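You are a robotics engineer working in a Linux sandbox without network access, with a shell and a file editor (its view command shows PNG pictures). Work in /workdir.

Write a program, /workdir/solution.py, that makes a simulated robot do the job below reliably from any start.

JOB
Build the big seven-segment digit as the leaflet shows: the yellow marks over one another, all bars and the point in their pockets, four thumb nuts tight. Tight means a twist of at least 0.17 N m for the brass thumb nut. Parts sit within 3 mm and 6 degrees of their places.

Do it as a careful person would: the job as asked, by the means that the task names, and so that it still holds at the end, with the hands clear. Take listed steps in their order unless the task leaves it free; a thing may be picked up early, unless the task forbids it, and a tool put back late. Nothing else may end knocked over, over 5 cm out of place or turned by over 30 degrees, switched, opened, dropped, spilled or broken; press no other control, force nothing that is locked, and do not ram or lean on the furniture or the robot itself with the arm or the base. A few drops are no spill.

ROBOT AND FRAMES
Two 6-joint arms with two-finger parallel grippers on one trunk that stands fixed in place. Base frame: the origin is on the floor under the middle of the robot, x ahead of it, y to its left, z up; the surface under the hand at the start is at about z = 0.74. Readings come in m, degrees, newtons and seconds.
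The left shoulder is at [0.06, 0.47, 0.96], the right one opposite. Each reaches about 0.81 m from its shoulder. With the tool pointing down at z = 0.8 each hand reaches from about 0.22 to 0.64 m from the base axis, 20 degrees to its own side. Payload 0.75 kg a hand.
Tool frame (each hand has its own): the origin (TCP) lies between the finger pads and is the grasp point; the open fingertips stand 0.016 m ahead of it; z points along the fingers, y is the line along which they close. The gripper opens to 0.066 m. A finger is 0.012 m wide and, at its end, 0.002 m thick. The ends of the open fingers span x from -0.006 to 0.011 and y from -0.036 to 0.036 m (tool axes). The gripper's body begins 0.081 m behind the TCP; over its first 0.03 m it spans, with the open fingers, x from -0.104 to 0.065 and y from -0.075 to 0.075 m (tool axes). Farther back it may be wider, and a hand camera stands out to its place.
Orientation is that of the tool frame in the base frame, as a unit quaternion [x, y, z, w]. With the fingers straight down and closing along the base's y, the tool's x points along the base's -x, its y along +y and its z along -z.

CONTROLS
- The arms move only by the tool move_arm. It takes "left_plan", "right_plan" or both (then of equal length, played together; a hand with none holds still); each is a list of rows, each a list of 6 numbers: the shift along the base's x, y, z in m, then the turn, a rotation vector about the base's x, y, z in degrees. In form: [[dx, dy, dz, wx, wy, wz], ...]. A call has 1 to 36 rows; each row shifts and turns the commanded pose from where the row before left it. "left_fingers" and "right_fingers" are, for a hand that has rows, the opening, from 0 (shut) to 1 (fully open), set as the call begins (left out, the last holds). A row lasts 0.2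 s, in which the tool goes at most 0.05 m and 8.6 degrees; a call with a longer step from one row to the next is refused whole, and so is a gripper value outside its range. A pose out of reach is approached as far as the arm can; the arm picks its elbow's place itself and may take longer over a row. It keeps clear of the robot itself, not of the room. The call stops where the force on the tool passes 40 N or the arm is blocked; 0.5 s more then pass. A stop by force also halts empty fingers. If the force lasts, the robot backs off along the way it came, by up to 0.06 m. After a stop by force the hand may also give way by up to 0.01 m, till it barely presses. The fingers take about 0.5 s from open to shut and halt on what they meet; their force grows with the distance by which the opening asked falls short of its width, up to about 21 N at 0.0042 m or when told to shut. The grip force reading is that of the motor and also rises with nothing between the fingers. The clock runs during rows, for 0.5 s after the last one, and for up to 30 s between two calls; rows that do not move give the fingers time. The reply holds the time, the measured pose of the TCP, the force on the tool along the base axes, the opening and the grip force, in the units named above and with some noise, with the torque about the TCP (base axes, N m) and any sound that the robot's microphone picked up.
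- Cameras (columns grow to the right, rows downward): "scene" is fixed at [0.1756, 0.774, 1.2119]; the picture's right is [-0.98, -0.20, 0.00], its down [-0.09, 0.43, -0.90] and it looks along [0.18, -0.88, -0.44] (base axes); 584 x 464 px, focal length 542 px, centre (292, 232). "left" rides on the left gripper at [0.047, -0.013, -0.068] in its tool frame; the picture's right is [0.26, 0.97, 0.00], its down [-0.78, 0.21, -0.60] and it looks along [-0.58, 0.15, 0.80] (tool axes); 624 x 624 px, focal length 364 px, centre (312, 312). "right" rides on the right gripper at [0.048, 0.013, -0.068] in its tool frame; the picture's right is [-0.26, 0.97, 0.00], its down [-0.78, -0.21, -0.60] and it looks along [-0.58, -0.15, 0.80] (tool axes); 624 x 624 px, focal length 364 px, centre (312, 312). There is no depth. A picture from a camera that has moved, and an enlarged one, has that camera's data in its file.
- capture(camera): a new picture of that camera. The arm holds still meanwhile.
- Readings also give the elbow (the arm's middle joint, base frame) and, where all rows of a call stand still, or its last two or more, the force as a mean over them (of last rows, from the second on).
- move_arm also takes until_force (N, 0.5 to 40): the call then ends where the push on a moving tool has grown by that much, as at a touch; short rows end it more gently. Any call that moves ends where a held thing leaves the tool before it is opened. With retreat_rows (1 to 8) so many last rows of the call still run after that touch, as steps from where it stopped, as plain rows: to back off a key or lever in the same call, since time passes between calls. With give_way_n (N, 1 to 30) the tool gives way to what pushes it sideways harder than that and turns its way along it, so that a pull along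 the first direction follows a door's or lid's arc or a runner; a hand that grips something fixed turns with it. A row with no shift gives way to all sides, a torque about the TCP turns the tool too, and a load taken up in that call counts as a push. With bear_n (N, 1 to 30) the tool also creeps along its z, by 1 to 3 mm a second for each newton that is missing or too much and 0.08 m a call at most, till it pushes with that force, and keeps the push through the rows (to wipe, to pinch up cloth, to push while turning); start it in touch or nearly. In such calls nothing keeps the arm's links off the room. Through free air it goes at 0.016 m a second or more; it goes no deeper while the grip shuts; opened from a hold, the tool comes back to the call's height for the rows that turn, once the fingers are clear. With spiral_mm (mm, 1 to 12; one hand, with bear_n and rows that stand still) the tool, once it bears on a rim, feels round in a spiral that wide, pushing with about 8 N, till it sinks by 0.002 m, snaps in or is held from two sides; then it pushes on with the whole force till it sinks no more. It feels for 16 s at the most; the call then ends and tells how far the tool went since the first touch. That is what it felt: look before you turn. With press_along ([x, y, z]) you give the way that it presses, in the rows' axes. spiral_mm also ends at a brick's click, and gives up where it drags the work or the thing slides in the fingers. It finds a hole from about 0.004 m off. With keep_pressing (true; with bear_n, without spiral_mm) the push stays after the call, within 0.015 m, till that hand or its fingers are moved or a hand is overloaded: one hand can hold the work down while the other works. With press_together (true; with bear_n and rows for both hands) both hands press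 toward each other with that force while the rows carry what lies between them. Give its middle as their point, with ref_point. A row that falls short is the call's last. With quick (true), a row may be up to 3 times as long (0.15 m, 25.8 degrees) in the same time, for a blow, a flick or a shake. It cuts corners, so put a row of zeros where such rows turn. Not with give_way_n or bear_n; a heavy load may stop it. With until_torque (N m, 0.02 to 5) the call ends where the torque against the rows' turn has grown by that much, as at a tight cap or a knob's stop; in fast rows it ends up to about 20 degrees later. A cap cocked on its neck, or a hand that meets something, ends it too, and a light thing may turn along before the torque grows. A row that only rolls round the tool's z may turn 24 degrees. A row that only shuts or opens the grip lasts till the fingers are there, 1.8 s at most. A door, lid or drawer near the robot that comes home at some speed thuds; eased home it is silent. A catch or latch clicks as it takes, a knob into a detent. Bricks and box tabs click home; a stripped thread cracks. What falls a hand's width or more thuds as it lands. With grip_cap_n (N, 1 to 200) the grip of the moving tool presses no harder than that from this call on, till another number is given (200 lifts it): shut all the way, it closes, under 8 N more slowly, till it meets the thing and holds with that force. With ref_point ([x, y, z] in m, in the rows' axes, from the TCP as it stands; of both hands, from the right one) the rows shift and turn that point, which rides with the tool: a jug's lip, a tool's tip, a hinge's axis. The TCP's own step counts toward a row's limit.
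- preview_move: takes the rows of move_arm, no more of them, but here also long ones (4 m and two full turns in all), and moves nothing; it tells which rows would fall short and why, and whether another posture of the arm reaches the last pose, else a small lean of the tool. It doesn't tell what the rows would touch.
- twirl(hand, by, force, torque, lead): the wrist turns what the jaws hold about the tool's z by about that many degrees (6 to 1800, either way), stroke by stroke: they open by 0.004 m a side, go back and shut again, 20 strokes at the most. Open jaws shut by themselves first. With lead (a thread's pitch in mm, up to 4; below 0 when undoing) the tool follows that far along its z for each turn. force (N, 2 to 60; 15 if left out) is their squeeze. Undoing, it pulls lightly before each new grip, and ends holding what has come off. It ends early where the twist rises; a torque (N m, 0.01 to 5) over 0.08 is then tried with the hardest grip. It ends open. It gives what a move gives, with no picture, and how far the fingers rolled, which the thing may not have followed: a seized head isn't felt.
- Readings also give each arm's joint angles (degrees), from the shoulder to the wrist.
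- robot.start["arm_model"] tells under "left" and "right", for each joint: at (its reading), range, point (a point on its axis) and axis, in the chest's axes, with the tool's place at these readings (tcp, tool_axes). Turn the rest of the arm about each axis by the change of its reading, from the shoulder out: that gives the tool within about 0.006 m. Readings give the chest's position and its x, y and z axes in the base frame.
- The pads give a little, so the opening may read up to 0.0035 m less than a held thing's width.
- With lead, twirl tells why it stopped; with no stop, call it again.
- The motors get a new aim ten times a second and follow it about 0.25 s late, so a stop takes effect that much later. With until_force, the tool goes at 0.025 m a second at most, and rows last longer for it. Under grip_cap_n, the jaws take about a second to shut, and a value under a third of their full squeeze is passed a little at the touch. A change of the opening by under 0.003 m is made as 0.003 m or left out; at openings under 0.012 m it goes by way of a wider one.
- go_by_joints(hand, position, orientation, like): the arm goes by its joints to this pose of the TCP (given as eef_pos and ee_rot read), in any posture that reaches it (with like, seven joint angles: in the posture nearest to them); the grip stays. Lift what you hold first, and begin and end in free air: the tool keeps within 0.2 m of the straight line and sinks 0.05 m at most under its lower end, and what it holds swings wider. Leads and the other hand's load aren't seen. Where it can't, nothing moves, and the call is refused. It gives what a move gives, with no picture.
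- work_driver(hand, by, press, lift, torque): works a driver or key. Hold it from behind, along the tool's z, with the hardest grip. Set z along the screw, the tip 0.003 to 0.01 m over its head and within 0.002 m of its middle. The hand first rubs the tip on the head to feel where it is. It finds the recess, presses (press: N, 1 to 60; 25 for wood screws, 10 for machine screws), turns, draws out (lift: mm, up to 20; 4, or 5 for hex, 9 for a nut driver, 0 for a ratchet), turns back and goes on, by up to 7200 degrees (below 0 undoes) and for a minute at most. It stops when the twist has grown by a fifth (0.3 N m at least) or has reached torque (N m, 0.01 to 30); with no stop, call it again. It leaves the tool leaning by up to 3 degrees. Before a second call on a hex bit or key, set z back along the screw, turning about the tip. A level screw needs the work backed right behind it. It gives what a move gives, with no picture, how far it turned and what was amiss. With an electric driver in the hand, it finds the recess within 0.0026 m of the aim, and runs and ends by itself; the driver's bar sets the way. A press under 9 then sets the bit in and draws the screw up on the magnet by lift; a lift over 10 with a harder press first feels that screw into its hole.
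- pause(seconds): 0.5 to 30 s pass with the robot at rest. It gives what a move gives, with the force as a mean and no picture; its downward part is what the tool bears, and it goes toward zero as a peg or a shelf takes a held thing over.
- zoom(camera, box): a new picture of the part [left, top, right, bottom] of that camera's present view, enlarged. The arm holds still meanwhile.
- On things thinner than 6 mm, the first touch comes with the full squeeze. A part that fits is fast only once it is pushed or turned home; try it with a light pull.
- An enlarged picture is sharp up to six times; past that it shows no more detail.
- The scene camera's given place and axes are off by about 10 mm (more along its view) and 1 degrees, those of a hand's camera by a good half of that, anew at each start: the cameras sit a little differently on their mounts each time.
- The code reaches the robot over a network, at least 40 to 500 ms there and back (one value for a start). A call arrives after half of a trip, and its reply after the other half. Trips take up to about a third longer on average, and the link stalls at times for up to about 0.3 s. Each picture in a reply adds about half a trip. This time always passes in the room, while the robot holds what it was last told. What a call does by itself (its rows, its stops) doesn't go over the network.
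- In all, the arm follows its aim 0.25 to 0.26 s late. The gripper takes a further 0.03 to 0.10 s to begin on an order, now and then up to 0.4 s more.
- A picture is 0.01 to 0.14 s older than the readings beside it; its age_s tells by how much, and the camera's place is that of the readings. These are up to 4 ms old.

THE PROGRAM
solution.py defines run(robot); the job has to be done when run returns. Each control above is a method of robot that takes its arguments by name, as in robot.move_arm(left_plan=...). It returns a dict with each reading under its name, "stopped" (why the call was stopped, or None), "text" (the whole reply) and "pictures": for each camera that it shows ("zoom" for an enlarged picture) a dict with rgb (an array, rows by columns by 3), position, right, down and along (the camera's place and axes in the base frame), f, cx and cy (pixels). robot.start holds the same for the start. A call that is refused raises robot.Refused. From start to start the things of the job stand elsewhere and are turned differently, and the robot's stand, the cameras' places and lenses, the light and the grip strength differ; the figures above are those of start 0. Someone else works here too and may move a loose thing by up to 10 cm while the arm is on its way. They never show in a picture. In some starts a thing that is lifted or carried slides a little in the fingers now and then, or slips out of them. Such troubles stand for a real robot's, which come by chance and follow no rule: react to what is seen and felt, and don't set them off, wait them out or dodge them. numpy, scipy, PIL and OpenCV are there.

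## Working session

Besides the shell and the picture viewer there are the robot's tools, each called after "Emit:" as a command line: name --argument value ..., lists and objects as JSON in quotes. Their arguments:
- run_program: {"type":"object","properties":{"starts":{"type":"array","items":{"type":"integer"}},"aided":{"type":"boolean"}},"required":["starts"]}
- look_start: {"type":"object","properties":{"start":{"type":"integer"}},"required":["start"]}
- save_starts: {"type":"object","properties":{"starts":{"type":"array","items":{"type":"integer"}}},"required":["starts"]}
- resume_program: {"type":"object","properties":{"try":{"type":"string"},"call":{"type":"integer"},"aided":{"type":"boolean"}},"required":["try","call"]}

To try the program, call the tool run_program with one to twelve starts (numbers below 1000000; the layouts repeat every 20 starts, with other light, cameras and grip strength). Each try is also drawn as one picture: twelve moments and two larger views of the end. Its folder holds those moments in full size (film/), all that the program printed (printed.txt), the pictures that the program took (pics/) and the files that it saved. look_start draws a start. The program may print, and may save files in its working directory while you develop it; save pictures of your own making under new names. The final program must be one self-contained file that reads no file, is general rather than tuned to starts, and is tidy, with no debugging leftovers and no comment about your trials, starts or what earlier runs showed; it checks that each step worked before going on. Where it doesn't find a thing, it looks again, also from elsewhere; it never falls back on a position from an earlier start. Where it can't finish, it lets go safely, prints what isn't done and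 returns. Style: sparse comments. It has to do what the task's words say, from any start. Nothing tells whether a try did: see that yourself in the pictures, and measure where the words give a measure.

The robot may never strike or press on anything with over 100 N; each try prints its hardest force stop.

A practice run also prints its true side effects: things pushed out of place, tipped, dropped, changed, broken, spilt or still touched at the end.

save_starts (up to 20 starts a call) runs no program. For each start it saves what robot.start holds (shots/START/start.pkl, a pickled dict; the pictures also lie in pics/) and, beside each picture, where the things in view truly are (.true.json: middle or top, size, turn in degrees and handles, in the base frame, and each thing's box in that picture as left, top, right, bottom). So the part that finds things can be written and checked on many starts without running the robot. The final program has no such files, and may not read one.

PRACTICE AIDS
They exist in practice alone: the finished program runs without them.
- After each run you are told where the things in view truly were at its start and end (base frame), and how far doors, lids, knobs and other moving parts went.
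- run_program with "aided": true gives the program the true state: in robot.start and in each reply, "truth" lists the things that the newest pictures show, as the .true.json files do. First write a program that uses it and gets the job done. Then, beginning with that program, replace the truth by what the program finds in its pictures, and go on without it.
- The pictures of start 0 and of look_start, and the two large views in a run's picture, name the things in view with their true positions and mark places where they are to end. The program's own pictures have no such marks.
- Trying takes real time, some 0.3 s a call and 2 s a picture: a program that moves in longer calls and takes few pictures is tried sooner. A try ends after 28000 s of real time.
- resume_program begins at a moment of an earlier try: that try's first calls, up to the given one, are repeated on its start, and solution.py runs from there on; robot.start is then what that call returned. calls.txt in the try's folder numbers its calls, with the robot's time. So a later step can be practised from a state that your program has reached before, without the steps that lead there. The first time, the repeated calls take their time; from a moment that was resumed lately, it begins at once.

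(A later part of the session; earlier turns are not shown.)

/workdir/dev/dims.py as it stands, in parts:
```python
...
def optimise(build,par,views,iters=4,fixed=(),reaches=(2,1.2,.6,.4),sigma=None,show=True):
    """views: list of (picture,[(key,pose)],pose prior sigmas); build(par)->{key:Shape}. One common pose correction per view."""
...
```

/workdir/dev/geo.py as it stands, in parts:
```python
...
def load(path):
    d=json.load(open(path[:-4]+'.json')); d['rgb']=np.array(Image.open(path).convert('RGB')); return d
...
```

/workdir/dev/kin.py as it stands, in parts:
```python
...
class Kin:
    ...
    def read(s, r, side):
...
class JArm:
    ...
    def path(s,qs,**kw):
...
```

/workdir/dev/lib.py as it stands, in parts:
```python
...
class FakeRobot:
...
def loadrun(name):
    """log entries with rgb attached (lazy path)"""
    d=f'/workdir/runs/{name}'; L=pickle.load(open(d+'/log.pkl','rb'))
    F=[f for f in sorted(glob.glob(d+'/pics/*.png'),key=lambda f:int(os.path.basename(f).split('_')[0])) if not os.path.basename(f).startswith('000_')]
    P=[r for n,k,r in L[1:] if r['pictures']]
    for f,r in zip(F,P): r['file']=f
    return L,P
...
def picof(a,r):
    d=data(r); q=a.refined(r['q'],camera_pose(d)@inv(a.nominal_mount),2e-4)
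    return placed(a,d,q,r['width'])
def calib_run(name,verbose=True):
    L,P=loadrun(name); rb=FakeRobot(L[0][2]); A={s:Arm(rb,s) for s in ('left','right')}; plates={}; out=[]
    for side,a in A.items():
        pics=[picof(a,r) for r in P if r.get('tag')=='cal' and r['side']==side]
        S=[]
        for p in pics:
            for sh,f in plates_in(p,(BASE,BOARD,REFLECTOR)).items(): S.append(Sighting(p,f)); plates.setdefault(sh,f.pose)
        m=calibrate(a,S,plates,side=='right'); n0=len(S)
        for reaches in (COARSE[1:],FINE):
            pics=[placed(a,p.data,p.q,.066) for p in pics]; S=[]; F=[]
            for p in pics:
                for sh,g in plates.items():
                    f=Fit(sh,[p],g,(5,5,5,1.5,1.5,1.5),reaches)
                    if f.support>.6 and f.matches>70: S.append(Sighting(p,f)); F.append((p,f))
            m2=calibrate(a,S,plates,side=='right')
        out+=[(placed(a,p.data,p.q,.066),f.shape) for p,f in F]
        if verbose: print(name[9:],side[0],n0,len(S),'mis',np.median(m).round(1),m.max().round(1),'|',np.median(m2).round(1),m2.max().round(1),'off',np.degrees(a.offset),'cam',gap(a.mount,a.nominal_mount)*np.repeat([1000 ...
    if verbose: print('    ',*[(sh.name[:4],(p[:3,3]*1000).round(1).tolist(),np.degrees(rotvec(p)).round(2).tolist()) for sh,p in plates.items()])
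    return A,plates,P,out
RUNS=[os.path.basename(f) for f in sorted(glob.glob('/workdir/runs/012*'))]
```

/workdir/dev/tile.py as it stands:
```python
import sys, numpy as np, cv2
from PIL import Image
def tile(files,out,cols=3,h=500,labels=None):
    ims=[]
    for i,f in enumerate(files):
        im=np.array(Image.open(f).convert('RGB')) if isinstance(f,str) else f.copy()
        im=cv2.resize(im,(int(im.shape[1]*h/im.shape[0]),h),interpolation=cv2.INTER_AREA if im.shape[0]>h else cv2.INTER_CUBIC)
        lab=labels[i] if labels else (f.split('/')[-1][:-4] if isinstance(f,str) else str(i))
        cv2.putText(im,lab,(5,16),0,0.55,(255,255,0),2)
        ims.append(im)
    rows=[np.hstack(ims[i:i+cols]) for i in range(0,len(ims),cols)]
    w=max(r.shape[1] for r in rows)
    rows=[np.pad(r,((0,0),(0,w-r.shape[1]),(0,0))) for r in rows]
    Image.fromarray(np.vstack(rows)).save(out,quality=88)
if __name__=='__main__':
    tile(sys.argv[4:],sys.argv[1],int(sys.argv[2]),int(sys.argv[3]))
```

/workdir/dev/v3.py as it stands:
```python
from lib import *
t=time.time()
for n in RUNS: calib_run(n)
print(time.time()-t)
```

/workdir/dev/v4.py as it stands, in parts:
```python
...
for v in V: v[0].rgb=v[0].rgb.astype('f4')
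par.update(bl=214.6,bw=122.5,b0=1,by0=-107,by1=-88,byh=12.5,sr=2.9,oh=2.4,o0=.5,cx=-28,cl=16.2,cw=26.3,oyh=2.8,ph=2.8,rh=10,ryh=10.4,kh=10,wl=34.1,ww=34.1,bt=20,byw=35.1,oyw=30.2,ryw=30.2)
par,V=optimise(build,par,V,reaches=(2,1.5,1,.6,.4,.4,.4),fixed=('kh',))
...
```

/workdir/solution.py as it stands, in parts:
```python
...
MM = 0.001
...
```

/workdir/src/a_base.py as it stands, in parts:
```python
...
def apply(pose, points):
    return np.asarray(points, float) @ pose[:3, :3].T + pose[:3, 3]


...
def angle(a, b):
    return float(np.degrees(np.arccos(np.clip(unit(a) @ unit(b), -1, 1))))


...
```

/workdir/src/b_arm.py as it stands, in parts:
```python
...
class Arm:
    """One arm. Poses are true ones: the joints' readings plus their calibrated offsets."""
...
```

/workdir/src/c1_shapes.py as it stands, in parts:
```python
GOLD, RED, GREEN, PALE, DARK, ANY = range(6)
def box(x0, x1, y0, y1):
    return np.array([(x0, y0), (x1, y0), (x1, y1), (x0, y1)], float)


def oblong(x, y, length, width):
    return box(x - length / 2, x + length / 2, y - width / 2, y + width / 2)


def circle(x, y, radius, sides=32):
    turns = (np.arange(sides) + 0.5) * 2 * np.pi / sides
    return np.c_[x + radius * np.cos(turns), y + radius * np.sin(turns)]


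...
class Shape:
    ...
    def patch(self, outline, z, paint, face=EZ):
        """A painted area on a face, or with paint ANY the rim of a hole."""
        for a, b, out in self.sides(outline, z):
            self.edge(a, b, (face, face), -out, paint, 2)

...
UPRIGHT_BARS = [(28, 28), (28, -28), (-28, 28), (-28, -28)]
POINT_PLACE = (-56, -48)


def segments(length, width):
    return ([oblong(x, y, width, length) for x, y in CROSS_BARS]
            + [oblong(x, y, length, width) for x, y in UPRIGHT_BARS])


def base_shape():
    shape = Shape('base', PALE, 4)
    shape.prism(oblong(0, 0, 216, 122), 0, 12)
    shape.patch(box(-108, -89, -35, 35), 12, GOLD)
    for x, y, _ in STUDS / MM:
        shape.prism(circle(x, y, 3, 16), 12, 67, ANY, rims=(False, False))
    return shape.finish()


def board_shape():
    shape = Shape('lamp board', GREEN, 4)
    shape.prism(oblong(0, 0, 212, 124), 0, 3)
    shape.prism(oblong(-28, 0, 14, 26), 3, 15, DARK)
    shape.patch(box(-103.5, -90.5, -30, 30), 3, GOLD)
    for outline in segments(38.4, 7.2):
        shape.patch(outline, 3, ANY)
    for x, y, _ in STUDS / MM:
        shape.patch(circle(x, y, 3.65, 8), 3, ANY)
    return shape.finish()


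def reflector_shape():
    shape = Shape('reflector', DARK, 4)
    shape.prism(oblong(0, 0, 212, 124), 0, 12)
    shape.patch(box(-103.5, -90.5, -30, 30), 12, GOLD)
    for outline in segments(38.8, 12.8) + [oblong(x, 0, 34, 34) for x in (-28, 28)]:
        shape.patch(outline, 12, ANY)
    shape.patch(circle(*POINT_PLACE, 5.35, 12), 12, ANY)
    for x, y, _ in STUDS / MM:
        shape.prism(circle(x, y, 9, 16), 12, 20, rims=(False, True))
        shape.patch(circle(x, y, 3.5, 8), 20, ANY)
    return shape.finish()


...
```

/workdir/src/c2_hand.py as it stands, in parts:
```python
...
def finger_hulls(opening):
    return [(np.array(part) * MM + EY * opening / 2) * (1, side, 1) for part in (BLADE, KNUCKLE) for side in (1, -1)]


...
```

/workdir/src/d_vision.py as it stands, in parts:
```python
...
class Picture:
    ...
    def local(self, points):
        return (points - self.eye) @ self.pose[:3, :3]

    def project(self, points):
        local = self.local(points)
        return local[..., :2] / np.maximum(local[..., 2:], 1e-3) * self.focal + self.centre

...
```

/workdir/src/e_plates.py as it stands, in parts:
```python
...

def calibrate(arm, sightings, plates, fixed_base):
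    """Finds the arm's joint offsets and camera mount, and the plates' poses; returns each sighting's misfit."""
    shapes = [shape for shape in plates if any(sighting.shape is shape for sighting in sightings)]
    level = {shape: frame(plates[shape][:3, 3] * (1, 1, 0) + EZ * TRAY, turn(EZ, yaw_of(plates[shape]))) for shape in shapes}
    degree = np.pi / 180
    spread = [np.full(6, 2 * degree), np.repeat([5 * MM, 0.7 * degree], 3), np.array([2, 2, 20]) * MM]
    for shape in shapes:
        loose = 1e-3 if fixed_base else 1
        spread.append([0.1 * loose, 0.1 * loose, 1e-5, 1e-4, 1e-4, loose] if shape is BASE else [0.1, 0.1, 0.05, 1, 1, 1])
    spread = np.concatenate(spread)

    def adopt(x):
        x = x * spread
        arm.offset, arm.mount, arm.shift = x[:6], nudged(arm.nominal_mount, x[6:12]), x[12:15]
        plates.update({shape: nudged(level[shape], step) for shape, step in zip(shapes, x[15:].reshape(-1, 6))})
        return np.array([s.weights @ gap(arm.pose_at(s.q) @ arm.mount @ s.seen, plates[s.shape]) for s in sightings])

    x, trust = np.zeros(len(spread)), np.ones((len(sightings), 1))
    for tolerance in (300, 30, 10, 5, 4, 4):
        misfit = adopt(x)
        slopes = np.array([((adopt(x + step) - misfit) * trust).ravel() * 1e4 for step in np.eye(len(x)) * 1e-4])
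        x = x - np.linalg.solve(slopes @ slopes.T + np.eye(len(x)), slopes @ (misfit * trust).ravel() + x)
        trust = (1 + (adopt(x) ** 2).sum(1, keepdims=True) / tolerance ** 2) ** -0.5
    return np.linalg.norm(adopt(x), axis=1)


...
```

View /workdir/view/a.jpg

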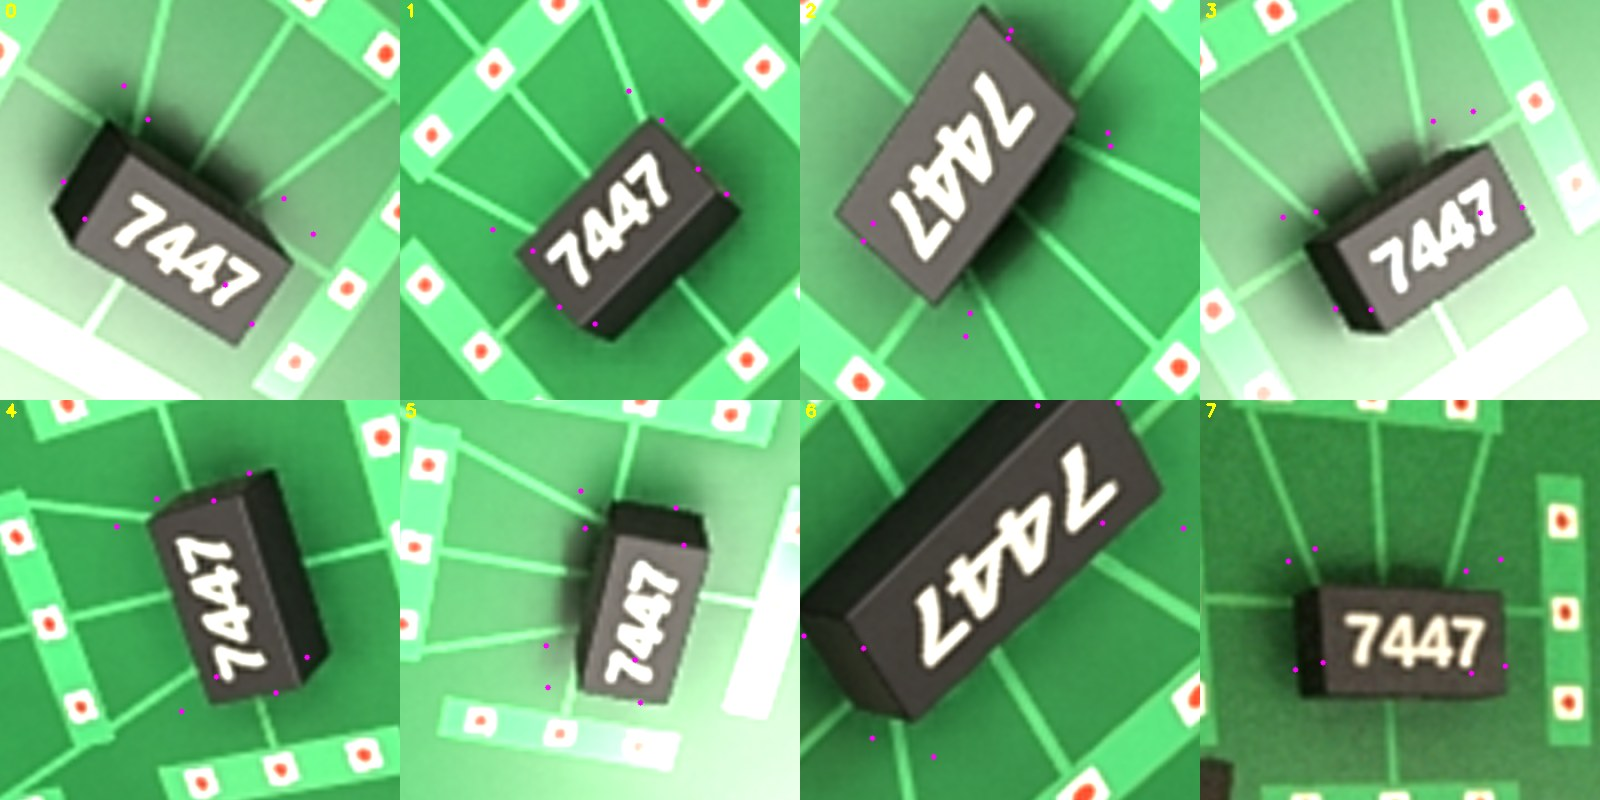

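```bash
cd /workdir/dev; sed -i "s/cx=-28,cl=16.2/cx=-34,cl=14.1/" v4.py; python3 v4.py | tr ' ' '\n' | grep '^c' | tr '\n' ' '
cd ..; python3 - <<'E'
s=open('src/c1_shapes.py').read()
s=s.replace("oblong(0, 0, 216, 122), 0, 12)","oblong(0, 0, 215.2, 123), 2, 11.4, creases=True)").replace("box(-108, -89, -35, 35), 12, GOLD)","box(-107, -87.9, -35.1, 35.1), 12.5, GOLD)").replace("circle(x, y, 3, 16), 12, 67","circle(x, y, 2.9, 16), 12, 67")
s=s.replace("oblong(0, 0, 212, 124), 0, 3)","oblong(0, 0, 211.8, 123.8), 1, 2.4)").replace("oblong(-28, 0, 14, 26), 3, 15","oblong(CHIP_X, 0, 14, 26), 2.4, 15").replace("box(-103.5, -90.5, -30, 30), 3, GOLD","box(-103.2, -90.8, -30.2, 30.2), 2.8, GOLD").replace("segments(38.4, 7.2):\n        shape.patch(outline, 3,","segments(38.5, 7.1):\n        shape.patch(outline, 2.8,").replace("circle(x, y, 3.65, 8), 3,","circle(x, y, 3.6, 8), 2.4,")
s=s.replace("oblong(0, 0, 212, 124), 0, 12)","oblong(0, 0, 211.8, 123.9), 0.5, 10)").replace("box(-103.5, -90.5, -30, 30), 12, GOLD","box(-103.2, -90.8, -30.2, 30.2), 10.4, GOLD").replace("segments(38.8, 12.8)","segments(38.7, 12.7)").replace("shape.patch(outline, 12, ANY)","shape.patch(outline, 10, ANY)").replace("5.35, 12), 12,","5.4, 12), 10,").replace("9, 16), 12, 20,","9, 16), 10, 20.1,").replace("3.5, 8), 20,","3.5, 8), 20.1,")
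s=s.replace("POINT_PLACE = (-56, -48)","POINT_PLACE = (-56, -48)\nCHIP_X = -34")
open('src/c1_shapes.py','w').write(s)
E
cd dev; python3 v3.py
```

```text
cx=-33.96(0.04) cl=13.60(0.09) cw=25.66(0.10) ch=15.47(0.15) 110 l 10 19 mis 1.3 18.0 | 1.3 4.0 off [-0.03  0.11 -0.32 -0.59 -1.38  1.48] cam [  3.83  -4.13 -10.05  -0.16  -0.19  -0.13] sh [-0.  -0.   0.5]
110 r 14 21 mis 1.3 40.8 | 1.1 6.7 off [ 0.21  0.12 -0.26 -0.23  0.38 -1.48] cam [ 1.85 -3.15  5.46 -0.4  -0.67 -0.12] sh [10.64  1.91  0.24]
     ('lamp', [518.5, 86.4, 756.6], [-0.4, -0.08, 6.47]) ('refl', [544.9, -231.9, 749.5], [-0.16, -0.07, 0.24]) ('base', [544.4, -76.8, 749.0], [-0.0, -0.0, 0.26])
135 l 16 21 mis 1.0 1.7 | 1.0 2.6 off [ 0.02 -0.02 -0.03  1.73 -2.66 -0.01] cam [  5.2   -1.27 -10.58  -0.35  -0.21  -0.  ] sh [-0.   -0.    1.47]
135 r 14 19 mis 1.3 10.0 | 1.4 2.5 off [-0.57  0.31 -0.4  -0.11 -1.62 -4.25] cam [ 5.    2.62  3.14 -0.27  0.21 -0.54] sh [-5.5  -1.11  1.04]
     ('base', [489.8, -85.1, 749.0], [0.0, 0.0, -0.39]) ('refl', [456.7, -229.7, 749.3], [0.24, -0.11, 174.96]) ('lamp', [490.6, 70.5, 757.5], [-0.0, 0.1, -0.42])
21 l 10 20 mis 0.9 2.4 | 1.2 5.9 off [ 0.17 -0.16  0.21 -1.88 -0.67 -1.9 ] cam [-6.1   7.36  7.24 -0.32 -0.03  0.14] sh [ 0.    0.   -0.06]
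21 r 14 21 mis 1.1 3.4 | 1.0 3.0 off [-0.54 -0.11 -0.01  2.42  0.49 -2.21] cam [ 1.77 -4.4  -9.96  0.36  0.51 -0.19] sh [8.48 1.34 1.17]
     ('refl', [391.3, -131.1, 749.4], [-0.13, -0.12, 0.26]) ('base', [390.5, 24.2, 749.0], [-0.0, -0.0, 0.32]) ('lamp', [389.8, 179.6, 756.3], [-0.46, -0.05, 0.36])
42 l 16 21 mis 1.0 3.1 | 1.2 2.8 off [ 0.41  0.21 -0.2  -3.99 -1.58  3.4 ] cam [ 9.05 -2.85 -8.59 -0.29 -0.29 -0.41] sh [-0.   -0.   -0.94]
42 r 14 20 mis 1.1 24.9 | 0.9 3.0 off [ 0.06  0.36 -0.61  0.65  1.71 -0.86] cam [-1.71  0.24 -1.8  -0.16 -0.07 -0.12] sh [18.35  5.36  0.88]
     ('base', [398.2, -72.4, 749.0], [0.0, -0.0, 0.42]) ('lamp', [396.8, 83.1, 756.6], [-0.36, -0.01, 0.42]) ('refl', [399.1, -227.5, 749.6], [-0.1, -0.05, 0.4])
63 l 13 20 mis 0.9 24.8 | 1.0 2.4 off [-0.01  0.21 -0.14 -0.94 -1.46  1.05] cam [ 2.55 -4.93  3.66  0.08  0.3  -0.06] sh [-0.   -0.    0.91]
63 r 16 20 mis 0.9 35.9 | 0.7 2.4 off [ 0.19  0.26 -0.43 -0.32 -0.5  -1.6 ] cam [ 10.16  -0.   -10.23   0.25  -0.67  -0.15] sh [5.3  1.84 0.61]
     ('base', [493.3, -27.4, 749.0], [-0.0, -0.0, 0.16]) ('lamp', [492.8, 128.2, 756.9], [-0.32, 0.03, 0.19]) ('refl', [493.7, -182.4, 749.3], [-0.03, -0.01, 0.15])
84 l 16 20 mis 1.3 9.9 | 1.0 3.8 off [-0.06  0.15 -0.11  1.74 -2.15 -3.04] cam [-0.72  2.12 -4.59 -0.35  0.05  0.34] sh [0.   0.   1.34]
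84 r 14 20 mis 1.4 23.6 | 1.4 5.7 off [ 1.13  0.36 -0.51 -5.8   0.52 -1.11] cam [ 1.44  0.4   3.96  0.41 -0.1  -0.14] sh [-1.46  3.12 -1.94]
     ('base', [488.3, -35.1, 749.0], [0.0, 0.0, -0.47]) ('lamp', [409.5, 118.0, 757.1], [11.17, -0.23, -177.85]) ('refl', [486.9, -190.0, 748.1], [0.28, 0.13, -0.46])
41.16876792907715
```

```bash
cd /workdir; python3 - <<'E'
s=open('src/e_plates.py').read()
s=s.replace("np.array([2, 2, 20]) * MM]","np.full(3, 25 * MM)]")
s=s.replace("""        loose = 1e-3 if fixed_base else 1
        spread.append([0.1 * loose, 0.1 * loose, 1e-5, 1e-4, 1e-4, loose] if shape is BASE else [0.1, 0.1, 0.05, 1, 1, 1])
""","""        loose = 1e-4 if fixed_base else 1
        tilt = 0.001 if angle(plates[shape][:3, 2], plates[BASE][:3, 2]) < 1.5 and trusted else 1
        spread.append([loose, loose, 1e-5, 1e-4, 1e-4, loose] if shape is BASE else [1, 1, 1, tilt, tilt, 1])
""").replace("def calibrate(arm, sightings, plates, fixed_base):","def calibrate(arm, sightings, plates, fixed_base, trusted):")
s=s.replace("np.full(3, 25 * MM)]","np.array([25 if fixed_base else 0.1] * 2 + [25]) * MM]")
open('src/e_plates.py','w').write(s)
s=open('dev/lib.py').read()
s=s.replace("m=calibrate(a,S,plates,side=='right')","m=calibrate(a,S,plates,side=='right',False)").replace("m2=calibrate(a,S,plates,side=='right')","m2=calibrate(a,S,plates,side=='right',True)")
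s+='''
def cal_cached(name):
    f=f'/workdir/runs/{name}/cal.pkl'
    if not os.path.exists(f):
        A,plates,P,out=calib_run(name); pickle.dump(({s:(a.offset,a.mount,a.shift) for s,a in A.items()},{s.name:p for s,p in plates.items()}),open(f,'wb'))
    c,pl=pickle.load(open(f,'rb')); L,P=loadrun(name); rb=FakeRobot(L[0][2]); A={s:Arm(rb,s) for s in c}
    for s in c: A[s].offset,A[s].mount,A[s].shift=c[s]
    return A,{s:pl[s.name] for s in (BASE,BOARD,REFLECTOR)},P,L
def drawhull(im,pic,pts,col=(0,255,255)):
    l=pic.local(pts); H=ConvexHull(pts); E=[]
    for a,b in itertools.combinations(range(len(pts)),2):
        for t in np.linspace(0,1,12): E.append(pts[a]+(pts[b]-pts[a])*t)
    E=np.array(E); E=E[pic.local(E)[:,2]>.004]; u=np.clip(pic.project(E),-3000,3000)
    cv2.polylines(im,[(cv2.convexHull(u.astype('f4'))*16).astype('i4')],True,col,1,cv2.LINE_AA,4)
'''
open('dev/lib.py','w').write(s)
E
cd dev; cat > v5.py <<'E'
from lib import *
ims=[]
for n in RUNS[:4]:
    A,plates,P,L=cal_cached(n)
    for side in A:
        r=[r for r in P if r['side']==side and r['tag']=='survey'][0]; p=picof(A[side],r); im=(np.clip(p.rgb/255,0,1)**.55*255).astype('u1')
        for h in finger_hulls(.066): drawhull(im,p,apply(p.tool,h))
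        ims.append(im[130:])
tile(ims,'../view/a.jpg',4,390)
E
python3 v5.py
```

```text
110 l 10 19 mis 1.3 18.0 | 1.6 3.6 off [ 0.06  0.03 -0.29 -0.55 -1.38  1.55] cam [ 3.83 -4.19 -9.97 -0.18 -0.19 -0.14] sh [-0.   -0.   -0.24]
110 r 14 21 mis 1.0 41.0 | 1.1 6.7 off [ 0.43  0.03 -0.18 -0.2   0.38 -1.39] cam [ 1.85 -3.03  5.4  -0.39 -0.67 -0.11] sh [11.68 -0.67 -0.27]
     ('lamp', [517.4, 85.9, 757.0], [-0.09, -0.01, 6.64]) ('refl', [544.6, -232.5, 749.4], [-0.04, -0.02, 0.38]) ('base', [543.7, -77.6, 749.0], [0.0, -0.0, 0.38])
135 l 16 21 mis 1.0 1.7 | 1.0 2.7 off [ 0.05 -0.06 -0.01  1.75 -2.67  0.01] cam [  5.23  -1.3  -10.47  -0.36  -0.22  -0.  ] sh [-0.   -0.    1.12]
135 r 14 19 mis 1.3 10.1 | 1.6 2.6 off [-0.72  0.29 -0.42 -0.13 -1.62 -4.29] cam [ 4.98  2.66  3.18 -0.26  0.22 -0.55] sh [-6.81 -0.38  0.8 ]
     ('base', [489.6, -85.3, 749.0], [0.0, 0.0, -0.47]) ('refl', [456.3, -230.0, 749.2], [0.08, -0.04, 174.87]) ('lamp', [490.7, 70.3, 757.5], [0.0, 0.01, -0.53])
21 l 10 20 mis 0.9 2.4 | 1.2 6.0 off [ 0.2  -0.12  0.22 -1.87 -0.68 -1.9 ] cam [-6.08  7.32  7.23 -0.33 -0.04  0.14] sh [0.   0.   0.34]
21 r 14 21 mis 0.9 3.1 | 1.2 3.0 off [-0.27 -0.27  0.07  2.47  0.5  -2.13] cam [  1.86  -4.5  -10.13   0.33   0.5   -0.18] sh [10.6  -0.16 -0.07]
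     ('refl', [391.5, -131.0, 749.2], [-0.01, -0.05, 0.42]) ('base', [390.2, 24.1, 749.0], [0.0, -0.0, 0.46]) ('lamp', [389.1, 180.3, 756.6], [-0.13, -0.0, 0.53])
42 l 16 21 mis 1.0 3.1 | 1.1 2.9 off [ 0.35  0.25 -0.21 -4.   -1.58  3.38] cam [ 9.08 -2.83 -8.6  -0.29 -0.3  -0.41] sh [ 0.    0.   -0.56]
42 r 14 20 mis 0.9 24.3 | 0.9 3.2 off [ 0.45  0.28 -0.56  0.68  1.72 -0.79] cam [-1.68  0.35 -1.81 -0.14 -0.07 -0.11] sh [21.9   3.77  0.43]
     ('base', [398.9, -72.0, 749.0], [0.0, -0.0, 0.71]) ('lamp', [396.7, 83.9, 756.9], [-0.08, 0.0, 0.72]) ('refl', [400.8, -226.9, 749.5], [-0.02, -0.01, 0.72])
```

View /workdir/view/a.jpg

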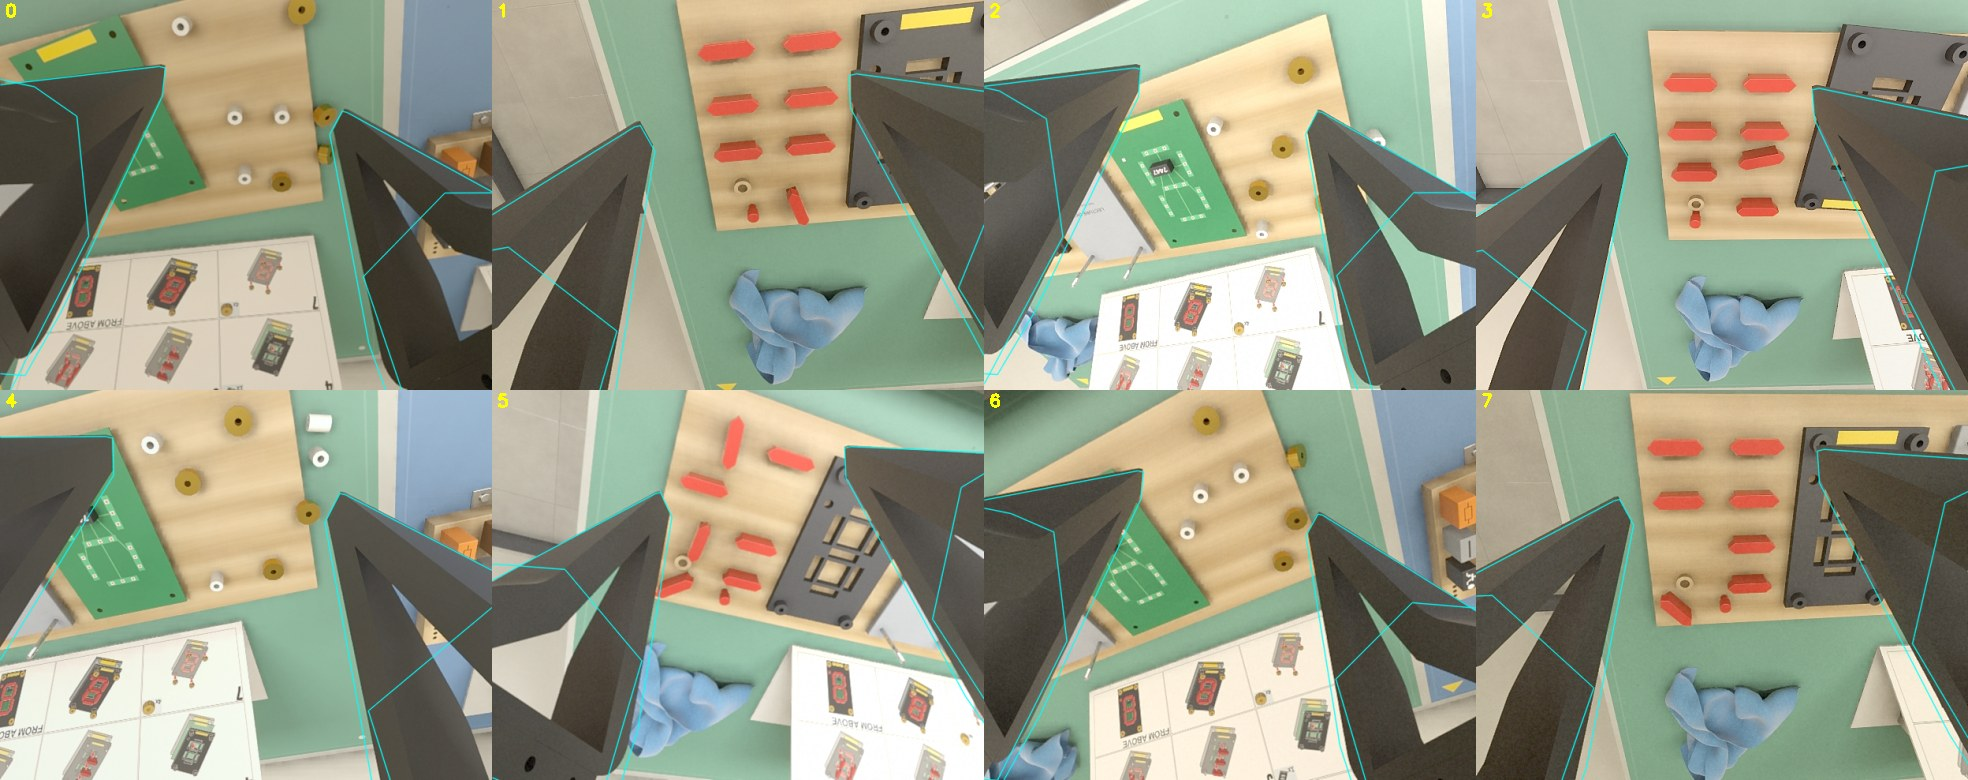

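```bash
cd /workdir
P=runs/006_start0/pics; ls runs/003_start0/pics runs/004_start0/pics | grep png | tr '\n' ' '; python3 dev/tile.py view/a.jpg 4 480 $P/064_zoom.png $P/083_zoom.png $P/086_zoom.png $P/090_zoom.png
```

```text
000_left.png 000_right.png 000_scene.png 001_zoom.png 002_zoom.png 003_zoom.png 004_zoom.png 005_zoom.png 006_zoom.png 007_zoom.png 008_zoom.png 009_zoom.png 010_zoom.png 011_zoom.png 012_zoom.png 013_zoom.png 014_zoom.png 015_zoom.png 016_zoom.png 000_left.png 000_right.png 000_scene.png 118_left.png 120_left.png 123_left.png 126_left.png 129_left.png 131_left.png 133_left.png 136_left.png 138_left.png 140_left.png 143_left.png 145_left.png 149_right.png 151_right.png 153_right.png 156_right.png 158_right.png 161_right.png 163_right.png 165_right.png 168_right.png 170_right.png 172_right.png 174_right.png 
```

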